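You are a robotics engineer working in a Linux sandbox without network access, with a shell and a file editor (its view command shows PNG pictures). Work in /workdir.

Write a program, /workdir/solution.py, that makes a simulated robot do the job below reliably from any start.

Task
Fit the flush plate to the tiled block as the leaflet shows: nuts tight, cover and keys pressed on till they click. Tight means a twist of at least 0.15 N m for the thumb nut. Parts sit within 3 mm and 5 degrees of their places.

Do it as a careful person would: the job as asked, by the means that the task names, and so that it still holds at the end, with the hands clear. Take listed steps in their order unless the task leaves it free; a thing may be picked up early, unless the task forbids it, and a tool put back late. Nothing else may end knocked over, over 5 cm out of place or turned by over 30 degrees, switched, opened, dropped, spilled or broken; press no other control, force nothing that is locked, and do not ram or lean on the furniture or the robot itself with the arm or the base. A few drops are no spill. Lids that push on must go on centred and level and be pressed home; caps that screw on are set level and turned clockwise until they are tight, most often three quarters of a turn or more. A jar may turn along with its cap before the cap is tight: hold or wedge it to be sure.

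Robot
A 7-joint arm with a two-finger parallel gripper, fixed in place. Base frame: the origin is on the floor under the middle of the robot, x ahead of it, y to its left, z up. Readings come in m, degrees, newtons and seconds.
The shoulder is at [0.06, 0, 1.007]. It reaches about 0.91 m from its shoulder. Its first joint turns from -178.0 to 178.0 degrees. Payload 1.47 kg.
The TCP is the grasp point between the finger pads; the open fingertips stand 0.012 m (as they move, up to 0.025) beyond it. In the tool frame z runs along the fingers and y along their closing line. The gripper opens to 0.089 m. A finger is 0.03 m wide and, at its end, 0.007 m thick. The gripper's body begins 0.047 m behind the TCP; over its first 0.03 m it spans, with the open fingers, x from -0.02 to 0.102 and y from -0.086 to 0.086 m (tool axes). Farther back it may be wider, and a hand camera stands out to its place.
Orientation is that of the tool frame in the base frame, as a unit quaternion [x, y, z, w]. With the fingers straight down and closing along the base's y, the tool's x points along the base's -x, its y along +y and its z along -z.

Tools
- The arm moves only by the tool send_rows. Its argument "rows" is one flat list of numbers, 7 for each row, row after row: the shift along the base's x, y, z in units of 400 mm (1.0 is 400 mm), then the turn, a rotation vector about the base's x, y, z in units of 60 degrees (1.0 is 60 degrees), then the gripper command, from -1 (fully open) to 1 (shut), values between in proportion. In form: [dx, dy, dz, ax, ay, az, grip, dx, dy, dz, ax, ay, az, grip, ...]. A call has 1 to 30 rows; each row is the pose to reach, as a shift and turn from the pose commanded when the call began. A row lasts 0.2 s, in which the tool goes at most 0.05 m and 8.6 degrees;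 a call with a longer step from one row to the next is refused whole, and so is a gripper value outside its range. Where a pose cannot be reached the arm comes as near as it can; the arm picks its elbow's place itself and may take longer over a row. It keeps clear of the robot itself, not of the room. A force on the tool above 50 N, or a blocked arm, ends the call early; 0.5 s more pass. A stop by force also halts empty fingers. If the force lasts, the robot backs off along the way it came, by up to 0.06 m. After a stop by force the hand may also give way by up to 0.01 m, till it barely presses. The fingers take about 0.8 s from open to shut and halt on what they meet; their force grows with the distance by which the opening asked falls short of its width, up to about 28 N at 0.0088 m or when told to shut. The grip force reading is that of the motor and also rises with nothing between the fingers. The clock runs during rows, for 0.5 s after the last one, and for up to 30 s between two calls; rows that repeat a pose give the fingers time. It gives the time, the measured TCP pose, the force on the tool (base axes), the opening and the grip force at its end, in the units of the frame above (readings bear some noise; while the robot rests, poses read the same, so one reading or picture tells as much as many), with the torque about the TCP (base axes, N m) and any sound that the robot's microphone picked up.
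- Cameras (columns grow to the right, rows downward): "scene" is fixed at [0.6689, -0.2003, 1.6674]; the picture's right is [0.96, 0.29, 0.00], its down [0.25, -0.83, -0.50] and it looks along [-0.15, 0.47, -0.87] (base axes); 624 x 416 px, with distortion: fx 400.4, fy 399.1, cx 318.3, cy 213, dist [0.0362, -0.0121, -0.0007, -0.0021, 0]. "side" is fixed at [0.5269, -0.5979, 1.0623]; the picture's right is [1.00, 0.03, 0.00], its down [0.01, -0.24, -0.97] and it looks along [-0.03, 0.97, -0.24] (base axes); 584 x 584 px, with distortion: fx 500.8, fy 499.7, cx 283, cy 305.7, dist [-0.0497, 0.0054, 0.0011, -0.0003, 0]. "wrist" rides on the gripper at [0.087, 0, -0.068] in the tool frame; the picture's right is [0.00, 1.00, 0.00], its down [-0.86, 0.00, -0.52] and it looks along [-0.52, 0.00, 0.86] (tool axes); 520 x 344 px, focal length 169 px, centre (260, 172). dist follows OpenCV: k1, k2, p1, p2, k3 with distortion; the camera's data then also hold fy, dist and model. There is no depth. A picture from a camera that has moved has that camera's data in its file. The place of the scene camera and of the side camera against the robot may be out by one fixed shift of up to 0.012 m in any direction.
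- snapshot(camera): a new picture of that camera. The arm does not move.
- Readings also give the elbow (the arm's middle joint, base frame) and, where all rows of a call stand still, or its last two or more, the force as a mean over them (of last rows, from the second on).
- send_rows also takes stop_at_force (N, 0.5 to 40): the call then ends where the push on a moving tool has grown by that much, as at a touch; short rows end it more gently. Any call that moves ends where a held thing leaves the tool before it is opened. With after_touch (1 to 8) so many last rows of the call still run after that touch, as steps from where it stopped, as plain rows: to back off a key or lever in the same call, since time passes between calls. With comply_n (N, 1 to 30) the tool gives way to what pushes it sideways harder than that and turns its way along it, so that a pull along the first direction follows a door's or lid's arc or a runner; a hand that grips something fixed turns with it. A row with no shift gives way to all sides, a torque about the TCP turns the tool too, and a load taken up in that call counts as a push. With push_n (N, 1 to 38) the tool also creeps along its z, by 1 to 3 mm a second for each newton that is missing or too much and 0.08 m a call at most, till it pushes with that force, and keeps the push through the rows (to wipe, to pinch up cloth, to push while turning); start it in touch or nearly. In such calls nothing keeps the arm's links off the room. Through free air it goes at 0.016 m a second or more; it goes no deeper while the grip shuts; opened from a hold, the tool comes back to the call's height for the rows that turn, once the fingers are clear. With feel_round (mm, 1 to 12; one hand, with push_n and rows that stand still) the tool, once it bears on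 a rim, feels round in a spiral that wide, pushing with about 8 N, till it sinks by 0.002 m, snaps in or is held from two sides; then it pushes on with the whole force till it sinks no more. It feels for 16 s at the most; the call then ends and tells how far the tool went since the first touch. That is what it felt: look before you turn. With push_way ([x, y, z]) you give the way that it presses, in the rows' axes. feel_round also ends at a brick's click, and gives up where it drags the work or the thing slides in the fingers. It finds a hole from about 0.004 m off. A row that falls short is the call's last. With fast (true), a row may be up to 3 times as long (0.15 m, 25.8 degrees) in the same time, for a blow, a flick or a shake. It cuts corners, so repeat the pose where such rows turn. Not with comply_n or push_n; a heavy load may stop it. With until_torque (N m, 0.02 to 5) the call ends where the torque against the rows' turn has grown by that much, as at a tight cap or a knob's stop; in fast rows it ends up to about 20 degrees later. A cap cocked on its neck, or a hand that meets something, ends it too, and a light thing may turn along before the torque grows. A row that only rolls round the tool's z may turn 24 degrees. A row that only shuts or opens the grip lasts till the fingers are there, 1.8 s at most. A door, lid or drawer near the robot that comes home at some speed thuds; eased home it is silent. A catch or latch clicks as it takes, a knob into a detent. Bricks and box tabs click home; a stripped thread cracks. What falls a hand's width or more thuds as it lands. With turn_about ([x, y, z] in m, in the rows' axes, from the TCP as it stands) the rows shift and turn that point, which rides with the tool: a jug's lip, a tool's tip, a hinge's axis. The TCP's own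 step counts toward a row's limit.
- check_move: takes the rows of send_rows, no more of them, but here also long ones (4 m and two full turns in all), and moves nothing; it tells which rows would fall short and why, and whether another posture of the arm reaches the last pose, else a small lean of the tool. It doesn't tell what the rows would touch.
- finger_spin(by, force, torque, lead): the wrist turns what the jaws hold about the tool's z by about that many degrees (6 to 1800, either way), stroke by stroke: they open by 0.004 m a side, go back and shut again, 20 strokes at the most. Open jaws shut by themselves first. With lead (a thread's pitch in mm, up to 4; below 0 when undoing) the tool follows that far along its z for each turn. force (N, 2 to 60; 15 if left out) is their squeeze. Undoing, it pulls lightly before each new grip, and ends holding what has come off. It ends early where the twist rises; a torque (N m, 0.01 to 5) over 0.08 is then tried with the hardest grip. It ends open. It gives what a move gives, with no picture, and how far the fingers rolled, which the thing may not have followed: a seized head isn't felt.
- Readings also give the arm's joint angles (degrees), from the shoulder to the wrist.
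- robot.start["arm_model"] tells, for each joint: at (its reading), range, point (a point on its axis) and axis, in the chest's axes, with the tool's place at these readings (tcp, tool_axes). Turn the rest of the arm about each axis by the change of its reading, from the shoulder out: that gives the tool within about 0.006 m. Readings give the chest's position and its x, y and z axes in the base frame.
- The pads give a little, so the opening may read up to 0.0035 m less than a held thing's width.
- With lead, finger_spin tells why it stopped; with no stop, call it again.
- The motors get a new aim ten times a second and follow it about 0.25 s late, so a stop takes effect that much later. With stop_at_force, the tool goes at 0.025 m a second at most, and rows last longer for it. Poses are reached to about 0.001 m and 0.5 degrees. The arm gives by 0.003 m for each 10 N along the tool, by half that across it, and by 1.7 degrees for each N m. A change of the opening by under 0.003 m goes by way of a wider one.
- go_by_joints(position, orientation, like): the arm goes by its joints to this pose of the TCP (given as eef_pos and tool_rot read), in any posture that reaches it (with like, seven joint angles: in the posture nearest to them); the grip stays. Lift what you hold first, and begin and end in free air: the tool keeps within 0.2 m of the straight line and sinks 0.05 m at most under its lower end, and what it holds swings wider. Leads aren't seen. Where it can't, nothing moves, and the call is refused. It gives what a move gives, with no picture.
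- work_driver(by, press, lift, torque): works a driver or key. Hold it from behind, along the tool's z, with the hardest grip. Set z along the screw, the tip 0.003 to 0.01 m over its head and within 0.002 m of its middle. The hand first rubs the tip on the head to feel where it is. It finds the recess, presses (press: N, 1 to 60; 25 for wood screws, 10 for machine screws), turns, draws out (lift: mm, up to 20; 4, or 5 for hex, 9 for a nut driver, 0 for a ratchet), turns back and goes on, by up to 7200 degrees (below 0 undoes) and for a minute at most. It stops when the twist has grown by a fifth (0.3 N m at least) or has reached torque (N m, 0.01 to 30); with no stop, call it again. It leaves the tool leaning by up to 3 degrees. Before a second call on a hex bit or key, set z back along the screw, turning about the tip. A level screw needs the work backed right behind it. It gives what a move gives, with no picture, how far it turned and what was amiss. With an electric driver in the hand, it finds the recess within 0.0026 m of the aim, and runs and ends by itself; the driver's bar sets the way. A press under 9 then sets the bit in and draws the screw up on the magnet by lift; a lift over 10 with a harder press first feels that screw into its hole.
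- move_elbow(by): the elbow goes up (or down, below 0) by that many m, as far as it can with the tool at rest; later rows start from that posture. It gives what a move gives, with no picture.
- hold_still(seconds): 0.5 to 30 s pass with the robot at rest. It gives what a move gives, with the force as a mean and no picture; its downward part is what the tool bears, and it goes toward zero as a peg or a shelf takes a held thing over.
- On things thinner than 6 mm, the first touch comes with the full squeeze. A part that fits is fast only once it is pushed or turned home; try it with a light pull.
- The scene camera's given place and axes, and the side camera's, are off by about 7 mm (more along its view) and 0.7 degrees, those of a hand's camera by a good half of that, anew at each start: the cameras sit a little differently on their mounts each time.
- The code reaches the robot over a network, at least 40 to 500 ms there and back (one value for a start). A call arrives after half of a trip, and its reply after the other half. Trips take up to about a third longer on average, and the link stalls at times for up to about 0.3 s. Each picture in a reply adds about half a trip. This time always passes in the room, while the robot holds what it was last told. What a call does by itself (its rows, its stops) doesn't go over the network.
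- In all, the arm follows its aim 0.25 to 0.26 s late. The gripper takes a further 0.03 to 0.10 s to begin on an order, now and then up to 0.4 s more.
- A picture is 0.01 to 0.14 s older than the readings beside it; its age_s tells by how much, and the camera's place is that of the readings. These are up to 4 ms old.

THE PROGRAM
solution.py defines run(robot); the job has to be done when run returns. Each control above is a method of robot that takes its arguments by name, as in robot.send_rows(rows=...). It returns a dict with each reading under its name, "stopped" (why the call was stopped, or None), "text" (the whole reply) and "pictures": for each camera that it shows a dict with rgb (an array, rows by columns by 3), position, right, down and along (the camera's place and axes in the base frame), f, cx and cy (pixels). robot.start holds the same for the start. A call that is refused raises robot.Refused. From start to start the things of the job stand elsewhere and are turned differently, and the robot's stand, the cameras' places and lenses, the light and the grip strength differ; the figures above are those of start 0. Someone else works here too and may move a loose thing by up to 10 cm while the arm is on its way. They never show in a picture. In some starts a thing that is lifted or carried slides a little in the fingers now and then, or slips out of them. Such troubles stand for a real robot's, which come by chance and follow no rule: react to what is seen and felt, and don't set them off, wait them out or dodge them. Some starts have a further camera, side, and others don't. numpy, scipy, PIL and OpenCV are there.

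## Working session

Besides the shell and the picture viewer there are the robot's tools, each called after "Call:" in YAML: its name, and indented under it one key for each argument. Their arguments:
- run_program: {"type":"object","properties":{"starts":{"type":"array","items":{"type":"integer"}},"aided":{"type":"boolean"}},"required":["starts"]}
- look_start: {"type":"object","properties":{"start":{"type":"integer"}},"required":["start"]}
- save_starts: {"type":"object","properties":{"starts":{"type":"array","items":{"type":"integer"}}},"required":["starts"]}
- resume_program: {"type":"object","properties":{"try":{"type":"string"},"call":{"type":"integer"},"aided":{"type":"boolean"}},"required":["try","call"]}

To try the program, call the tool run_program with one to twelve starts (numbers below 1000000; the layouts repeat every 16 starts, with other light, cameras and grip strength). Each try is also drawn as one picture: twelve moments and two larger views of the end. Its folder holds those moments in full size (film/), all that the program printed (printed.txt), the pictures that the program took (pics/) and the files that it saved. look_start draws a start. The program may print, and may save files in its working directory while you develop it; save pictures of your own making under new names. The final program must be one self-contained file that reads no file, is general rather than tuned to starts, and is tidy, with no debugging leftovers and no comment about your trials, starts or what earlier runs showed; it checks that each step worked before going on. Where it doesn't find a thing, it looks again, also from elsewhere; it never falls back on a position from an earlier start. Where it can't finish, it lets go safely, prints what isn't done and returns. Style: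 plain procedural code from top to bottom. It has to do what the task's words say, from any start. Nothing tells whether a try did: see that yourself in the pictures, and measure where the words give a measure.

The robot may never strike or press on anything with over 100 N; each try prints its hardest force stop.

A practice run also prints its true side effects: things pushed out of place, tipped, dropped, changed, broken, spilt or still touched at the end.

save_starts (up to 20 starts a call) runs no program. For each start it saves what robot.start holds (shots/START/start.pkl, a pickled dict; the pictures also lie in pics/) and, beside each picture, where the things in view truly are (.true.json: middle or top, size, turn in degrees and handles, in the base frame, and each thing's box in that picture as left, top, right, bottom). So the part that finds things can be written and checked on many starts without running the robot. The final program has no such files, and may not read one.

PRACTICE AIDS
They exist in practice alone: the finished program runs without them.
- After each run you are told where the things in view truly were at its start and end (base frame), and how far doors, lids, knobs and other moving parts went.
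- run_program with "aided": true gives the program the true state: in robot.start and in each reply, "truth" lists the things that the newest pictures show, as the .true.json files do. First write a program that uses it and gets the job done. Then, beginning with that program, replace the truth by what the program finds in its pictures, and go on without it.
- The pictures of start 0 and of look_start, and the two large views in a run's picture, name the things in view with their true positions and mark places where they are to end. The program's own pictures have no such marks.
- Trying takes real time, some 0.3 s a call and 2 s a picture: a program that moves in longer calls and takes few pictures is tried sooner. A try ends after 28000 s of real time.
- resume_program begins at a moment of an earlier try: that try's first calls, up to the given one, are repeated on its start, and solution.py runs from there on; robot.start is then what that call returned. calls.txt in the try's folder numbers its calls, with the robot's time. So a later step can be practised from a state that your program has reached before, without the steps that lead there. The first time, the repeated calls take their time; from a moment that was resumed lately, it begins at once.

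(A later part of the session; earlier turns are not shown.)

```bash
cd /workdir/dev; cat p3_vision.py p4_motion.py
```

```text
# ---------------------------------------------------------------- pictures

MOUNT = np.array([[0, -0.8559, -0.5171, 86.6], [1, 0, 0, 0], [0, -0.5171, 0.8559, -67.8], [0, 0, 0, 1.0]])


def finger_length(opening):
    """How far the fingertips stand beyond the TCP."""
    return np.sqrt(55.0 ** 2 - (opening / 2 - 9.0) ** 2) - 30.0


def make_view(picture, opening=None):
    """A picture with its camera's data; for the wrist camera, give the fingers' opening."""
    camera = np.eye(4)
    camera[:3] = np.c_[picture["right"], picture["down"], picture["along"], 1000 * np.array(picture["position"])]
    view = {"rgb": picture["rgb"].astype(np.float32), "camera": camera, "dist": picture.get("dist"),
            "focal": np.array([picture["f"], picture.get("fy", picture["f"])]),
            "centre": np.array([picture["cx"], picture["cy"]]) - 0.5,
            "free": np.ones(picture["rgb"].shape[:2], np.uint8)}
    if opening is not None:
        view["tool"] = camera @ inv(MOUNT)
        view["camera"] = view["tool"] @ state["mount"]
        mask_hand(view, opening)
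    view["free"] = cv2.erode(view["free"], np.ones((5, 5), np.uint8), borderValue=0)
    return view


def mask_hand(view, opening):
    tip = finger_length(opening)
    pieces = [[(x, side * (opening / 2 + y), tip - s) for x in (-15.5, 15.5) for y, s in profile]
              for side in (-1, 1)
              for profile in (((0, 0), (8, 0), (0, 40), (13, 40)), ((0, 40), (20, 40), (36, 58), (36, 70), (0, 70)))]
    pieces.append([(x, y, z) for x in (-30, 28) for y in (-90, 90) for z in (-43, -60)])
    margin = 0 if state["calibrated"] else 18
    for piece in pieces:
        hull = cv2.convexHull(project(view, apply(view["tool"], piece)).round().astype(np.int32))
        cv2.fillConvexPoly(view["free"], hull, 0)
        cv2.polylines(view["free"], [hull], True, 0, margin + 1)


def project(view, points):
    local = apply(inv(view["camera"]), points)
    ahead = local[..., 2:] > 5
    xy = np.clip(local[..., :2] / np.where(ahead, local[..., 2:], 1), -20, 20)
    if view["dist"] is not None:
        k1, k2, p1, p2, k3 = view["dist"]
        x, y = xy[..., 0], xy[..., 1]
        r2 = np.minimum(x * x + y * y, 1.5)
        gain = 1 + k1 * r2 + k2 * r2 ** 2 + k3 * r2 ** 3
        xy = np.stack([x * gain + 2 * p1 * x * y + p2 * (r2 + 2 * x * x),
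                       y * gain + p1 * (r2 + 2 * y * y) + 2 * p2 * x * y], -1)
    return np.where(ahead, view["centre"] + view["focal"] * xy, -1000.0)


def sample(image, pixels, how=cv2.INTER_CUBIC):
    """The image's values at an array of pixel positions; zero outside it."""
    grid = pixels.reshape(len(pixels), -1, 2).astype(np.float32)
    return cv2.remap(image, grid, None, how).reshape(pixels.shape[:-1] + image.shape[2:])


def visible(view, pixels):
    return sample(view["free"], pixels, cv2.INTER_NEAREST) > 0


def flatten(view, plane, reach, step):
    """The picture as seen from straight above a plane, with its points and what is visible."""
    xs, ys = (np.arange(-r, r + step / 2, step) for r in reach)
    points = np.stack(np.broadcast_arrays(xs[None], ys[:, None], 0.0), -1)
    pixels = project(view, apply(plane, points))
    return sample(view["rgb"], pixels), points, visible(view, pixels)


def search_outline(view, outline, plane, reach, step, angles, count):
    """The poses in a plane where an outline best follows the picture's edges, with their scores."""
    flat, points, seen = flatten(view, plane, reach, step)
    flat = cv2.GaussianBlur(np.log(np.maximum(flat, 0) + 20), (0, 0), 1.0)
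    slope = cv2.Sobel(flat, cv2.CV_32F, 1, 0) + 1j * cv2.Sobel(flat, cv2.CV_32F, 0, 1)
    field = (slope ** 2).mean(2)
    field = field / (abs(field) + 0.04) * cv2.erode(seen.astype(np.uint8), np.ones((5, 5), np.uint8))
    half = int(np.linalg.norm(outline[:, :2], axis=1).max() / step) + 2
    best, best_angle = np.full(seen.shape, -1.0), np.zeros(seen.shape)
    for angle in angles:
        turn = np.exp(1j * np.radians(angle))
        at = (outline[:, 0] + 1j * outline[:, 1]) * turn / step
        kernel = np.zeros((2 * half + 1, 2 * half + 1), np.complex64)
        np.add.at(kernel, (half + at.imag.round().astype(int), half + at.real.round().astype(int)),
                  -((outline[:, 3] + 1j * outline[:, 4]) * turn) ** 2 / len(outline))
        score = sum(cv2.filter2D(np.ascontiguousarray(part(field), np.float32), -1, np.ascontiguousarray(part(kernel)),
                                 borderType=cv2.BORDER_CONSTANT) for part in (np.real, np.imag))
        best_angle[score > best] = angle
        best = np.maximum(best, score)
    found = []
    for _ in range(count):
        row, column = np.unravel_index(best.argmax(), best.shape)
        found.append((best[row, column], plane @ pose(*points[row, column], best_angle[row, column])))
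        cv2.circle(best, (int(column), int(row)), int(12 / step) + 1, -1.0, -1)
    return found


def find_edges(view, T, outline, radius):
    """For each sample, the picture's edge within radius pixels: found?, where, and its normal."""
    pixels = project(view, apply(T, outline[:, :3]))
    along = unit(project(view, apply(T, outline[:, :3] + 0.1 * outline[:, 3:6])) - pixels)
    normal = np.c_[-along[:, 1], along[:, 0]]
    offsets = np.arange(-radius - 1.5, radius + 1.6, 0.25)
    grid = (pixels[:, None, None] + offsets[:, None, None] * normal[:, None, None]
            + np.array([-0.8, 0, 0.8])[:, None] * along[:, None, None])
    profile = cv2.GaussianBlur(sample(view["rgb"], grid).mean(2), (11, 1), 2.0)
    slope = 4 * np.gradient(profile, axis=1)
    strength = np.where(outline[:, 6:] == 0, np.linalg.norm(slope, axis=2) / 1.7, -outline[:, 6:] * slope.mean(2))
    peaks = np.zeros(strength.shape, bool)
    peaks[:, 5:-5] = (strength[:, 5:-5] >= strength[:, 4:-6]) & (strength[:, 5:-5] >= strength[:, 6:-4])
    best = (peaks * strength / (1 + 0.5 * (offsets / radius) ** 2)).argmax(1).clip(1, len(offsets) - 2)
    rows = np.arange(len(outline))
    before, at, after = (strength[rows, best + k] for k in (-1, 0, 1))
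    shift = offsets[best] + 0.125 * (before - after) / np.minimum(before - 2 * at + after, -1e-6)
    seen = visible(view, pixels)
    return seen, seen & peaks[rows, best] & (at > 2.5), pixels + shift[:, None] * normal, normal


def fit_outline(views, outline, start, slack, radii=(4, 2.5, 1.5, 1.5), axes=None, mount=0):
    """Fits a pose to the edges in the views; gives it and the share of the outline that matches.

    slack tells how far the pose may be from start along and about the given axes. With mount,
    the wrist camera's seat on the hand is fitted too. outline may depend on the view and pose.
    """
    axes = start if axes is None else axes
    spread = np.r_[slack, 0.3, [5 * mount] * 3, [0.5 * mount] * 3]
    free = np.flatnonzero(spread)
    x = np.zeros(13)
    seat = state["mount"]

    def place(x):
        if mount:
            for view in views:
                view["camera"] = view["tool"] @ seat @ nudge(x[7:])
        return axes @ nudge(x) @ inv(axes) @ start

    def misfit(x):
        T = place(x)
        return np.concatenate([((project(view, apply(T, edge[:, :3])) - pixels) * normal).sum(1) + x[6] * edge[:, 6]
                               for view, edge, pixels, normal in matches])

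    for radius in radii:
        T, matches, shown, total = place(x), [], 0, 0
        for view in views:
            edge = outline(view, T) if callable(outline) else outline
            if len(edge):
                seen, ok, pixels, normal = find_edges(view, T, edge, radius)
                matches.append((view, edge[ok], pixels[ok], normal[ok]))
                shown, total = shown + seen.sum(), total + len(edge)
        if sum(len(match[1]) for match in matches) < 8:
            return start, 0.0
        error = misfit(x)
        slope = np.stack([(misfit(x + 0.01 * np.eye(13)[i]) - error) / 0.01 for i in free], 1)
        step = np.zeros(len(free))
        for scale in np.geomspace(radius, max(0.3, radius / 5), 6):
            weight = 1 / (1 + ((error + slope @ step) / scale) ** 2) / (2 * scale) ** 2
            step = -np.linalg.solve(slope.T * weight @ slope + np.diag(spread[free] ** -2.0),
                                    slope.T * weight @ error + x[free] / spread[free] ** 2)
        x[free] += step
    if mount:
        state["mount"] = seat @ nudge(x[7:])
    return place(x), (abs(misfit(x)) < 0.7).sum() / max(shown, 0.35 * total)


def silhouette(view, T, solids, sign):
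    """The outline of convex solids as this view shows them."""
    hulls, samples = [], []
    for points in solids:
        pixels = project(view, apply(T, points)).astype(np.float32)
        order = cv2.convexHull(pixels, clockwise=True, returnPoints=False).ravel()
        hulls.append(pixels[order])
        for a, b in zip(points[order], np.roll(points[order], -1, 0)):
            count = max(1, int(np.linalg.norm(b - a) / 2))
            samples += [(*(a + (b - a) * (k + 0.5) / count), *unit(b - a), sign, len(hulls)) for k in range(count)]
    samples = np.array(samples)
    bare = [all(cv2.pointPolygonTest(hull, tuple(pixel), True) < -0.5 for i, hull in enumerate(hulls, 1) if i != own)
            for pixel, own in zip(project(view, apply(T, samples[:, :3])).tolist(), samples[:, 7])]
    return samples[bare, :7]


def tinted(view, kind):
    """For a rod, the view with only the rod's own colour left bright."""
    if not kind.endswith("rod"):
        return view
    rgb = view["rgb"] * (state["grey"].mean() / state["grey"]).astype(np.float32)
    red, green, blue = np.moveaxis(rgb / (rgb.sum(2, keepdims=True) + 20), 2, 0)
    tint = red - 1.35 * green if kind == "red rod" else 1.5 * (blue - 0.53 * (red + green))
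    return dict(view, rgb=np.dstack([np.clip(600 * tint, 0, 70)] * 3))


def in_sight(eye, points, kind):
    """Which points of a thing of this kind are not hidden from the eye by a larger thing."""
    larger = [(state["block"], "block")] + [(T, other) for other in LARGE if other != kind for T in poses_of(other)]
    clear = np.ones(len(points), bool)
    for T, other in larger:
        start, end = apply(inv(T), points), apply(inv(T), eye)
        for x0, x1, y0, y1, _, top in BOXES[other]:
            x, y, _ = (start + (end - start) * (top - start[:, 2:]) / (end[2] - start[:, 2:])).T
            clear &= ~((start[:, 2] < top - 2) & (x0 < x) & (x < x1) & (y0 < y) & (y < y1))
    return clear


def fit_thing(views, kind, start, slack, radii=(4, 2.5, 1.5, 1.5), axes=None):
    def outline(view, T, sign=0):
        edge = OUTLINES[kind]
        if kind == "nut":
            edge = np.vstack([silhouette(view, T, NUT, -1), ring(0, 0, 0, 3.2, 0)])
        if kind.endswith("rod"):
            edge = silhouette(view, T, ROD, sign)
        return edge[in_sight(view["camera"][:3, 3], apply(T, edge[:, :3]), kind)]

    if kind.endswith("rod"):
        start, _ = fit_outline([tinted(view, kind) for view in views], functools.partial(outline, sign=1),
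                               start, slack, radii[:-1], axes)
        radii = (1.5, 1.5)
    return fit_outline(views, outline, start, slack, radii, axes)


def colour_at(view, T, points):
    """The median colour at those of the points that are in sight."""
    pixels = project(view, apply(T, points))
    seen = visible(view, pixels)
    return np.median(sample(view["rgb"], pixels)[seen], 0) + 1 if seen.any() else np.full(3, np.nan)


# ---------------------------------------------------------------- moving the arm

SHOULDER = np.array([60.0, 0.0, 1007.0])
FULL_OPENING = 89.0


def listen(reply):
    """Keeps track of the snaps and pops of the parts that click on."""
    state["sounds"] += re.findall("snap|click|pop|crack", str(reply.get("heard")))


def note(reply, asked=None):
    """Keeps the readings of a reply, and an estimate of the pose that the arm is told to hold."""
    tool = np.eye(4)
    tool[:3, :3] = Rotation.from_quat(reply["tool_rot"]).as_matrix()
    tool[:3, 3] = 1000 * np.array(reply["eef_pos"]) + np.mean(state["offsets"], 0)
    force = np.array(reply.get("mean force", reply["force"]), float)
    aim = tool.copy()
    if np.linalg.norm(force) > 3:
        aim[:3, 3] -= 0.15 * (force + tool[:3, 2] * (force @ tool[:3, 2]))
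    if asked is not None and gap(asked, aim)[0] < 2 and gap(asked, aim)[1] < 0.6:
        aim = shifted(asked, *(0.4 * (aim[:3, 3] - asked[:3, 3])))
    listen(reply)
    state.update(reply=reply, tool=tool, aim=aim, force=force, opening=1000 * reply["width"])
    return reply


def rows_for(path):
    grip = float(np.clip(1 - 2 * state["grip"] / FULL_OPENING, -1, 1))
    aim = state["aim"]
    return [float(value) for T in path
            for value in (*(T[:3, 3] - aim[:3, 3]) / 400,
                          *Rotation.from_matrix(T[:3, :3] @ aim[:3, :3].T).as_rotvec(degrees=True) / 60, grip)]


def send(path, **options):
    return note(state["robot"].send_rows(rows=rows_for(path), **options), path[-1])


def azimuth(position):
    return heading(np.asarray(position)[:2] - SHOULDER[:2])


def path_through(waypoints, stride=45.0, turn=8.0, start=None):
    """Small steps through the waypoints. The camera never swings past the side facing the robot."""
    path, here = [], state["aim"] if start is None else start
    for there in waypoints:
        a, b = hand_angles(here), hand_angles(there)
        outward = azimuth(here[:3, 3]), azimuth(there[:3, 3])
        direct = wrap(b[0] - a[0])
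        around = wrap(b[0] - outward[1]) - wrap(a[0] - outward[0]) + wrap(outward[1] - outward[0])
        change = np.array([direct if abs(direct) < 20 else around, b[1] - a[1], b[2] - a[2]])
        angle = np.hypot(abs(change[0]) + abs(change[2]), change[1])
        count = max(1, int(np.ceil(max(gap(here, there)[0] / stride, angle / turn))))
        for t in np.arange(1, count + 1) / count:
            path.append(hand(here[:3, 3] + t * (there[:3, 3] - here[:3, 3]), *(a + t * change)))
        here = there
    return path


def go(*waypoints, within=12.0, stride=45.0):
    """Moves through free air to the last waypoint, and corrects till the tool is that close to it."""
    path = path_through(waypoints, stride)
    for first in range(0, len(path), 30):
        rows = path[first:first + 30]
        reply = send(rows)
        distance, angle = gap(state["tool"], rows[-1])
        if reply["stopped"] or distance > 15 or angle > 4:
            raise Trouble("the arm did not get where it was sent (%s)" % (reply["stopped"] or "out of reach"))
    for _ in range(4):
        if gap(state["tool"], path[-1])[0] > within:
            send([shifted(path[-1], *(state["aim"][:3, 3] - state["tool"][:3, 3]))])


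def feel_to(T, force, **options):
    """Moves in short steps toward T; tells whether a touch of that force ended the move."""
    return bool(send(path_through([T], 4.0)[:30], stop_at_force=force, **options)["stopped"])


def set_opening(opening):
    state["grip"] = opening
    send([state["aim"]])


def snapshot():
    """A wrist picture. Its camera data also tell the steady offset of the readings from it."""
    reply = state["robot"].snapshot(camera="wrist")
    listen(reply)
    view = make_view(reply["pictures"]["wrist"], state["opening"])
    state["offsets"].append(view["tool"][:3, 3] - 1000 * np.array(state["reply"]["eef_pos"]))
    return view


def camera_on(target, distance, yaw, pitch):
    """The tool pose at which the wrist camera looks at target from that distance."""
    T = hand((0, 0, 0), yaw, pitch)
    return shifted(T, *(np.asarray(target)[:3] - apply(T @ MOUNT, (0, 0, distance))))


def arm_at(joints):
    """The tool's pose at these joint angles, with a point on each joint's axis and the axis."""
    model = state["arm"]
    T, points, axes = state["chest"], [], []
    for angle, at, point, axis in zip(joints, model["at"], 1000 * np.array(model["point"]), np.array(model["axis"])):
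        points.append(apply(T, point))
        axes.append(T[:3, :3] @ axis)
        turn = np.eye(4)
        turn[:3, :3] = cv2.Rodrigues(np.radians(angle - at) * axis)[0]
        turn[:3, 3] = point - turn[:3, :3] @ point
        T = T @ turn
    tool = np.eye(4)
    tool[:3] = np.c_[np.array(model["tool_axes"]).T, 1000 * np.array(model["tcp"])]
    return T @ tool, np.array(points), np.array(axes)


def solve_joints(T, joints):
    """Joint angles near the given ones that reach T with the third joint kept, or None."""
    moving = [0, 1, 3, 4, 5, 6]
    for _ in range(20):
        tool, points, axes = arm_at(joints)
        error = np.r_[(T[:3, 3] - tool[:3, 3]) / 300, cv2.Rodrigues(T[:3, :3] @ tool[:3, :3].T)[0].ravel()]
        if np.linalg.norm(error) < 0.004:
            return joints
        slope = np.c_[np.cross(axes, tool[:3, 3] - points) / 300, axes][moving].T
        step = np.degrees(np.linalg.solve(slope.T @ slope + 1e-3 * np.eye(6), slope.T @ error))
        joints[moving] += step * min(1, 25 / abs(step).max())
    return None


def posture_for(T):
    """Joint angles with the elbow up and the wrist unwound that reach T with room to spare, or None."""
    outward = azimuth(T[:3, 3])
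    low, high = np.array(state["arm"]["range"]).T
    for bend in (50.0, -40.0):
        joints = solve_joints(T, np.array([outward, 25, 0, 110, 0, bend, -wrap(hand_angles(T)[0] - outward)]))
        if joints is not None and (joints > low + 15).all() and (joints < high - 15).all() and abs(joints[4]) < 80:
            wrist = arm_at(joints)[1][5]
            if 190 < np.linalg.norm(wrist - SHOULDER) < 642 and wrist[2] > TABLE_HEIGHT + 85:
                return joints
    return None


def pose_over(target, distance):
    """A pose within reach from which the wrist camera looks down on target."""
    for pitch, outward in itertools.product((31, 15, 0, 45, -15), (0, -60, 60, -120)):
        T = camera_on(target, distance, azimuth(target), pitch)
        T = shifted(T, *(outward * unit(target[:2] - SHOULDER[:2])), target[2] + distance - (T @ MOUNT)[2, 3])
        if posture_for(T) is not None:
            return T
    raise Trouble("a place is out of the camera's reach")


def go_by_joints(T, like):
    position = (T[:3, 3] - np.mean(state["offsets"], 0)) / 1000
    reply = note(state["robot"].go_by_joints(position=position.tolist(), like=[float(angle) for angle in like],
                                             orientation=Rotation.from_matrix(T[:3, :3]).as_quat().tolist()), T)
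    if reply["stopped"]:
        raise Trouble("the arm was stopped (%s)" % reply["stopped"])


def go_upright(T):
    """Goes by the joints to a pose high over the table, in the posture with the elbow up."""
    like = posture_for(T)
    go_by_joints(T, state["reply"]["joint angles"] if like is None else like)


def go_exactly(T):
    """A last short move through free air, which the joints make more exactly than rows do."""
    if gap(state["tool"], T)[1] > 5:
        go(T)
    for _ in range(2):
        go_by_joints(T, state["reply"]["joint angles"])
        miss = (state["tool"] - T)[:3, 3]
        if np.linalg.norm(miss[:2]) < 0.4:
            break
        T = shifted(T, *(-0.7 * miss[:2]))


def push(force, seconds=1.0, **options):
    """Presses straight down with that force."""
    send([state["aim"]] * round(5 * seconds), push_n=force, push_way=[0, 0, -1], **options)
```

```bash
cd /workdir/dev; cat p5_find.py p6_parts.py p7_plan.py
```

```text
# ---------------------------------------------------------------- finding the block and the parts

def block_candidates(view, plane, reach, step):
    top = OUTLINES["block"][OUTLINES["block"][:, 2] == 0]
    return search_outline(view, top, plane, reach, step, range(0, 180, 3), 3)


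def confirm_block(guess):
    """Looks down on a likely place of the block; gives its pose and the view if it is there."""
    go_upright(pose_over(guess[:3, 3], 270))
    view = snapshot()
    for _, T in block_candidates(view, pose(*guess[:3, 3]), (260, 260), 2.5):
        for turned in (T, T @ pose(yaw=180)):
            T, quality = fit_outline([view], OUTLINES["block"], turned, (8, 8, 8, 0, 0, 3), (5, 3, 2, 1.5))
            red, blue = (colour_at(view, T, ring(x, -85, 0, 2, 0)[:, :3]) for x in (-26, 26))
            if quality > 0.45 and red[0] / red[2] > 1.8 * blue[0] / blue[2]:
                return T, view
    return None


def find_block():
    """Tries the places that the first pictures suggest, then looks all round the robot."""
    plane = pose(350, 0, TABLE_HEIGHT + BLOCK_HEIGHT)
    views = [make_view(picture, state["opening"] if name == "wrist" else None)
             for name, picture in state["robot"].start["pictures"].items()]
    for direction in (None, 0, 50, -50, 100, -100):
        if direction is not None:
            go_upright(pose_over(apply(pose(*SHOULDER, direction), (500, 0, -250)), 400))
            views = [snapshot()]
        guesses = sorted((found for view in views for found in block_candidates(view, plane, (700, 900), 4)),
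                         key=lambda found: -found[0])
        for _, guess in [g for g in guesses if 250 < np.linalg.norm(g[1][:2, 3] - SHOULDER[:2]) < 760][:2]:
            found = confirm_block(guess)
            if found:
                return found
    raise Trouble("the tiled block was not found")


def measure_block():
    """Finds the block, and from several views of it the wrist camera's true seat on the hand."""
    block, first = find_block()
    outward = azimuth(block[:3, 3])
    views = [first]
    for x, distance, yaw, pitch in ((-70, 160, 0, 31), (70, 160, 0, 31), (0, 160, -75, 0), (0, 170, 0, -12), (0, 160, 75, 0)):
        go(camera_on(apply(block, (x, -10, 0)), distance, outward + yaw, pitch))
        views.append(snapshot())
    block, quality = fit_outline(views, OUTLINES["block"], block, (8, 8, 8, 0, 0, 3), (10, 8, 6, 4, 3, 2, 1.5, 1.5), mount=1)
    if quality < 0.55:
        raise Trouble("the views of the block do not agree")
    grey = np.mean([colour_at(view, block, rectangle(-110, 110, -68, 75, 0, 0, 10)[:, :3]) for view in views], 0)
    state.update(block=block, calibrated=True, table=block[2, 3] - BLOCK_HEIGHT, grey=grey)
    return quality


def poses_of(kind):
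    return [thing["pose"] for thing in state["things"] if thing["kind"] == kind and thing["pose"] is not None]


def floor_at(position, kind):
    """The height of what a thing of this kind lies on at this place."""
    larger = list(HEIGHTS)[:min(list(HEIGHTS).index(kind), 5)]
    supports = [(state["block"], "block")][:len(larger)] + [(T, other) for other in larger for T in poses_of(other)]
    tops = [state["table"]]
    for T, other in supports:
        x, y, _ = apply(inv(T), position)
        tops += [T[2, 3] + top for x0, x1, y0, y1, _, top in BOXES[other]
                 if x0 < x < x1 and y0 < y < y1 and min(x1 - x0, y1 - y0) > 21]
    return max(tops)


def looks_like(view, kind, T):
    """Whether the colours at this pose are those of that kind of thing."""
    def colour(points):
        return colour_at(view, T, points[:, :3]) / state["grey"]

    if kind.endswith("rod"):
        inside = np.vstack([ring(0, 0, 0, 2, 0, 6), line((0, 9, 0), (0, 30, 0), 0)])[:, :3]
        around = rectangle(-14, 14, -14, 42, 0, 0)[:, :3]
        view = tinted(view, kind)
        return colour_at(view, T, inside)[0] > 35 and colour_at(view, T, around)[0] < 15
    if kind == "nut":
        top, around = colour(ring(0, 0, 0, 7.5, 0)), colour(ring(0, 0, -5, 21, 0))
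        return top.max() < 1.35 * top.min() and top.mean() < 1.6 and abs(around - top).max() > 0.12
    if kind == "rocker" or kind.endswith("key"):
        y = -10.5 if kind == "rocker" else 0
        body, dot = colour(line((0, 14, 0), (0, 28, 0), 0)), colour(ring(0, y, 0, 2, 0))
        return body.max() < 1.35 * body.min() and body.mean() > 1.1 and dot.mean() < 0.9 * body.mean()
    if kind == "board":
        inside, outside = (np.array([colour(point[None]) for point in rectangle(-x, x, -x - 7, x + 7, -3, 0, 25)]) for x in (124, 145))
        return np.mean(inside[:, 1] > 1.1 * inside[:, 0]) > 0.2 + 2 * np.mean(outside[:, 1] > 1.1 * outside[:, 0])
    if kind == "holder":
        top = colour(rectangle(-12, 12, -6, 6, 0, 0))
        return top[0] > 1.12 * top[2]
    return True


def spot(view, kind, middle, reach, floor):
    """Things of this kind that lie within reach of middle in the view, each with its merit."""
    size = np.linalg.norm(OUTLINES[kind][:, :2], axis=1).max()
    step = max(1.5, reach / 140, size / 45)
    plane = pose(*middle[:2], floor + HEIGHTS[kind])
    angles = np.arange(0, SYMMETRY[kind], min(10, 150 * step / size))
    found, eye = [], view["camera"][:3, 3]
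    for score, T in search_outline(tinted(view, kind), OUTLINES[kind], plane, (reach + size,) * 2, step, angles, 4):
        if score < 0.4:
            break
        T[:3, 3] += (T[:3, 3] - eye) * (floor_at(T[:3, 3], kind) + HEIGHTS[kind] - T[2, 3]) / (T[2, 3] - eye[2])
        fits = [fit_thing([view], kind, start, (4, 4, 0.3, 0, 0, 0 if kind == "nut" else 6), axes=pose(*T[:3, 3]))
                for start in ([T, T @ pose(yaw=180)] if kind in ("cover", "rocker") else [T])]
        T, quality = max(fits, key=lambda fit: fit[1])
        if score + quality > (1.1 if kind == "board" else 1.3) and looks_like(view, kind, T):
            found.append(((score + quality) / 2, T))
    return found


def assign(things, found):
    """Gives each of the things one of the poses found, the best first, that no twin of it has."""
    for thing in things:
        thing["pose"] = None
    for thing in things:
        taken = poses_of(thing["kind"])
        apart = 200 if thing["kind"] == "board" else 14
        free = [one for one in found if all(gap(one[1], T)[0] > apart for T in taken)]
        if free:
            thing["pose"] = max(free, key=lambda one: one[0])[1]


def look_down(place, height):
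    """A picture from that height over the table, with the hand empty."""
    T = pose_over(np.r_[place[:2], state["table"]], height)
    state["grip"] = FULL_OPENING
    if gap(state["aim"], T)[0] > 15:
        travel(T)
    return snapshot()


def survey(places):
    """Looks down on these places of the table and finds all that is not yet fitted."""
    views = []
    for x, y in places:
        middle = apply(state["block"], (x, y, -BLOCK_HEIGHT))
        views.append((look_down(middle, 280), middle))
    for kind in HEIGHTS:
        things = [thing for thing in state["things"] if thing["kind"] == kind and not thing["fitted"]]
        if things:
            assign(things, [one for view, middle in views for one in spot(view, kind, middle, 280, state["table"] + 3)])
    for thing in state["things"][:3]:
        if thing["pose"] is not None:
            thing["pose"] = fit_thing([view for view, _ in views], thing["kind"], thing["pose"], (2, 2, 0.1, 0, 0, 1))[0]


def locate(thing):
    """Looks down on the thing, and all over the table if it is not there; gives the view."""
    kind = thing["kind"]
    for places in (None, SURVEY, SECOND_SURVEY):
        if places:
            survey(places)
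        for _ in range(2):
            if thing["pose"] is None:
                break
            before = thing["pose"]
            middle = before[:3, 3]
            view = look_down(middle, 225)
            found = spot(view, kind, middle, 130, floor_at(middle, kind))
            T, quality = fit_thing([view], kind, before, (1, 1, 0.3, 0.3, 0.3, 1), (2, 1.5, 1.5))
            if quality > 0.75 and looks_like(view, kind, T):
                found.append((1.0, T))
            assign([thing], [(merit - gap(T, before)[0] / 400, T) for merit, T in found])
            trace("locate", kind, thing["pose"], len(found), quality)
            if thing["pose"] is not None and gap(thing["pose"], before)[0] < 40:
                return view
    raise Trouble("the %s was not found" % kind)


# ---------------------------------------------------------------- planning a grip

SURVEY = [(-300, -110), (-60, -150), (160, -90), (420, -110)]
SECOND_SURVEY = [(480, 20), (300, -190), (150, 40), (0, -20), (-150, 20), (-200, -190), (-420, -60)]


def box_points(box, spacing):
    counts = [int(np.ceil((high - low) / spacing)) + 1 for low, high in zip(box[::2], box[1::2])]
    grid = np.stack(np.meshgrid(*[np.linspace(*ends) for ends in zip(box[::2], box[1::2], counts)]), -1).reshape(-1, 3)
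    return grid[((grid == box[::2]) | (grid == box[1::2])).any(1)]


@functools.cache
def hand_points(opening):
    """Points on the fingers, the gripper's body, the camera and the wrist, in the tool's frame."""
    tip = finger_length(opening)
    profile = ((0, 7), (5, 7.7), (10, 8.3), (16, 9), (23, 10), (31, 11), (39, 12), (46, 19), (53, 26), (60, 33))
    fingers = [(x, side * (opening / 2 + y), tip - s) for side in (-1, 1) for x in range(-15, 16, 5)
               for s, outer in profile for y in (0, outer)]
    span = opening / 2 + 42
    boxes = [(-25, 27, -span, span, -77, -45), (-38, 38, -55, 55, -150, -70), (-57, 0, -35, 35, -123, -83),
             (27, 76, -50, 50, -100, -58), (76, 112, -50, 50, -110, -74), (-48, 48, -48, 48, -300, -150)]
    return np.vstack([fingers] + [box_points(box, 25) for box in boxes])


def obstacles(but=None):
    """All known boxes in the room: their frames' inverses, their low and their high corners."""
    block = state["block"]
    placed = [(block, box) for box in BOXES["block"] + [(-900, 900, -400, 500, -90, -BLOCK_HEIGHT)]]
    placed.append((block @ pose(0, 165, -BLOCK_HEIGHT, roll=-20), (-230, 250, 0, 200, -50, 285)))
    placed += [(thing["pose"], box) for thing in state["things"] if thing is not but and thing["pose"] is not None
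               for box in BOXES[thing["kind"]]]
    corners = np.array([box for _, box in placed], float)
    return np.array([inv(T) for T, _ in placed]), corners[:, ::2], corners[:, 1::2]


def clearance(points, boxes):
    """The least distance of the points from the boxes. Room above a box counts four times."""
    frames, low, high = boxes
    local = np.einsum("bij,nj->nbi", frames[:, :3, :3], points[points[:, 2] < state["table"] + 290], optimize=True)
    outside = np.maximum(low - frames[:, :3, 3] - local, local + frames[:, :3, 3] - high)
    outside *= np.where(abs(frames[:, :3, 2]) > 0.9, 4, 1)
    return (np.linalg.norm(np.maximum(outside, 0), axis=2) + np.minimum(outside.max(2), 0)).min(initial=99)


def grip_at(x, y, z, low, yaw, pitch, width, cost=0.0):
    """A grip in the part's frame: the pads centre on (x, y, z), and reach down to the height low."""
    p, depth = np.radians(abs(pitch)), z - low
    back = depth * np.tan(p)
    ahead = min(depth / max(np.tan(p), 1e-6), 30 / np.cos(p) - back)
    side = 1 if pitch >= 0 else -1
    corner = apply(pose(x, y, low, yaw), (-side * (ahead - back) / 2, 0, 0))
    T = hand((0, 0, 0), yaw, pitch)
    return {"pose": shifted(T, *(corner - apply(T, (-15 * side, 0, finger_length(width))))), "width": width,
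            "cost": cost + abs(pitch) / 8}


@functools.cache
def grips_for(kind, final):
    """The ways to hold a part: those that can fit it if final, else all that can move it."""
    slight = (0, 10, -10, 18, -18)
    pitches = slight if final else slight + (28, -28, 40)
    if kind == "rocker":
        return [grip_at(0, y, z, low, yaw, pitch, 16, abs(y + 9) / 10 + z / 1.5 + 3.4) for yaw in (90, -90) for pitch in pitches
                for y in ((-9, -13) if final else (-9, -18, -2)) for z, low in ((-5, -13), (-1, -6))]
    if kind == "guide plate":
        return [grip_at(0, 0, 8, 1.6, yaw, pitch, 10) for yaw in (90, -90) for pitch in slight]
    if kind == "frame":
        return [grip_at(0, y, 8, 1.6, yaw, pitch, 12) for y in (-49, 49) for yaw in (0, 180) for pitch in slight]
    if kind == "cover":
        return [grip_at(3.1, 0, -4, -9, yaw, pitch, 11.8) for yaw in (90, -90) for pitch in slight]
    if kind == "nut":
        ways = [(0, 0, -9)] if final else [(0, 0, -9), (9, 0, -9), (-9, 0, -9), (0, 0, -4.5), (0, 18, -9), (4, 18, -9), (0, 28, -9),
                                           (0, 40, -9), (0, -18, -9), (0, 18, -5), (0, 35, -5)]
        return [grip_at(*apply(pose(yaw=yaw), (aside, 0, low / 3)), low, yaw, pitch, 24, abs(aside) / 9 + low / 2 + 4.5)
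                for yaw in range(0, 360, 15) for aside, pitch, low in ways]
    if kind.endswith("key"):
        across = 51 if kind == "large key" else 37
        return [grip_at(0, 0, -2, low, yaw, pitch, 64 if yaw % 180 == 0 else across, low / 6 + 2)
                for yaw in (0, 90, 180, -90) for pitch in ((0,) if final else pitches) for low in ((-6,) if final else (-12, -6))]
    if final:
        return [grip_at(0, -5 if pitch > -20 else 0, 0, -5.5, -90, pitch, 14, abs(pitch + 18) / 4) for pitch in (-12, -18, -24, -30)]
    by_sides = [grip_at(0, y, 0, low, yaw, pitch, 14 if y < 20 else 6, (y >= 20) + abs(low + 5.5))
                for yaw in (90, -90) for pitch in pitches for y in (0, -12, 12, 23, 33, 42) for low in (-5.5, -3)]
    by_ends = [grip_at(*apply(pose(yaw=yaw + skew), (aside, 0, 5)), 3, yaw + skew, 0, 14 + abs(skew) / 6, 8 + abs(aside) / 5 + abs(skew) / 3)
               for yaw in (0, 180) for skew in (0, 12, -12, 24, -24) for aside in (0, 6, -6, 10, -10)]
    return by_sides + [dict(grip, pose=pose(pitch=turn) @ grip["pose"], cost=grip["cost"] + abs(turn) / 8)
                       for grip in by_ends for turn in (0, 18, -18)]


def posture_cost(T, width, gaps, boxes):
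    """How awkward it is to have the hand at T, and the best of these gaps between pad and part."""
    turned = abs(wrap(hand_angles(T)[0] - azimuth(T[:3, 3])))
    costs = [(np.inf, 0)]
    for spare in gaps if turned < 160 else ():
        room = clearance(apply(T, hand_points(width + 2 * spare)), boxes)
        if room < 1:
            break
        costs.append((12 / min(room, 6) + 6 / spare + (turned / 90) ** 2, spare))
    return min(costs)


def plan_move(thing, start, goals, final):
    """The best grip with which the thing can be brought from start to one of the goals, or None."""
    boxes, options = obstacles(thing), []
    for grip in grips_for(thing["kind"], final):
        cost, spare = posture_cost(start @ grip["pose"], grip["width"], (2.5, 4, 6), boxes)
        if cost < np.inf and posture_for(start @ grip["pose"]) is not None:
            for goal, extra in goals:
                there, _ = posture_cost(goal @ grip["pose"], grip["width"], (2,), boxes)
                options.append(dict(grip, goal=goal, spare=spare, final=final, cost=grip["cost"] + cost + there + extra))
    for option in sorted(options, key=lambda option: option["cost"]):
        if option["cost"] < np.inf and posture_for(option["goal"] @ option["pose"]) is not None:
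            return option
    return None


def free_spots(thing):
    """Free places on the boards where the thing can be set down, the roomiest first."""
    spots = []
    for board in poses_of("board"):
        for x, y in itertools.product(range(-90, 91, 20), range(-100, 101, 20)):
            place = apply(board, (x, y, 0))
            reach = np.linalg.norm(place[:2] - SHOULDER[:2])
            if 330 < reach < 640:
                room = min(free_radius(place, thing), 90)
                spots.append((abs(reach - 470) / 15 + np.linalg.norm(place - state["block"][:3, 3]) / 40 - room, place))
    return [place for _, place in sorted(spots, key=lambda spot: spot[0])]


def free_radius(place, but):
    """How far it is from a place to the nearest thing that stands up from the boards."""
    others = [(state["block"], "block")] + [(thing["pose"], thing["kind"]) for thing in state["things"]
                                            if thing is not but and thing["pose"] is not None and thing["kind"] != "board"]
    return min(np.linalg.norm(np.maximum(0, np.maximum(box[:4:2] - local, local - box[1:4:2])))
               for T, kind in others for local in [apply(inv(T), place)[:2]] for box in np.array(BOXES[kind]))


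def stops_at(place, kind):
    """The ways in which a thing can lie at a place on a board."""
    height = state["table"] + BOARD_HEIGHT + HEIGHTS[kind]
    return [pose(*place[:2], height, azimuth(place) + yaw) for yaw in range(0, 360, 45)]


def plan_staging(thing, goals):
    """A move to a free spot from which the thing can then be taken to one of the goals."""
    for place in free_spots(thing)[:40:8]:
        onward = [(stop, plan_move(thing, stop, goals, True)) for stop in stops_at(place, thing["kind"])]
        plan = plan_move(thing, thing["pose"], [(stop, move["cost"]) for stop, move in onward if move], False)
        if plan:
            return plan
    raise Trouble("there is no way to grip the %s" % thing["kind"])


def lowest(T):
    """The height of the lowest point of the hand, and of what it holds, with the tool at T."""
    points = hand_points(round(state["opening"]))
    if state["held"]:
        thing, seat = state["held"]
        points = np.vstack([points] + [apply(seat, box_points(box, 300)) for box in BOXES[thing["kind"]]])
    return apply(T, points)[:, 2].min()


def strained():
    """Whether the elbow or the wrist has strayed far from its middle."""
    joints = state["reply"]["joint angles"]
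    return abs(joints[2]) > 35 or abs(joints[4]) > 55 or abs(joints[6]) > 150


def travel(T, within=12.0):
    """Goes up clear of everything on the table, across, and down to T."""
    level = 16 + max([state["block"][2, 3] + 13] + [apply(thing["pose"], box_points(box, 300))[:, 2].max()
                                                     for thing in state["things"] if thing["fitted"] for box in BOXES[thing["kind"]]])
    here = state["aim"]
    if np.linalg.norm(T[:2, 3] - here[:2, 3]) < 8 and gap(here, T)[1] < 10:
        return go(T, within=within)
    if hand_angles(T)[1] > 50 > hand_angles(here)[1]:
        travel(hand(T[:3, 3] + (0, 0, 50), azimuth(T[:3, 3])))
        go_upright(shifted(T, z=55))
    elif hand_angles(here)[1] > 50 > hand_angles(T)[1] or strained() and not state["held"]:
        go(shifted(here, z=max(1, level + 60 - lowest(here))))
        outward = unit(here[:2, 3] - SHOULDER[:2])
        reach = np.clip(np.linalg.norm(here[:2, 3] - SHOULDER[:2]), 380, 580)
        go_upright(hand((*SHOULDER[:2] + reach * outward, level + 100), heading(outward)))
    here = state["aim"]
    up = shifted(here, z=max(0, level - lowest(here)))
    over = shifted(T, z=max(0, level - lowest(T)))
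    across = [shifted(step, z=max(0, level - lowest(step))) for step in path_through([over], start=up)]
    go(*[up][:int(gap(up, here)[0] > 1)], *across, *[T][:int(gap(over, T)[0] > 1)], within=within)
```

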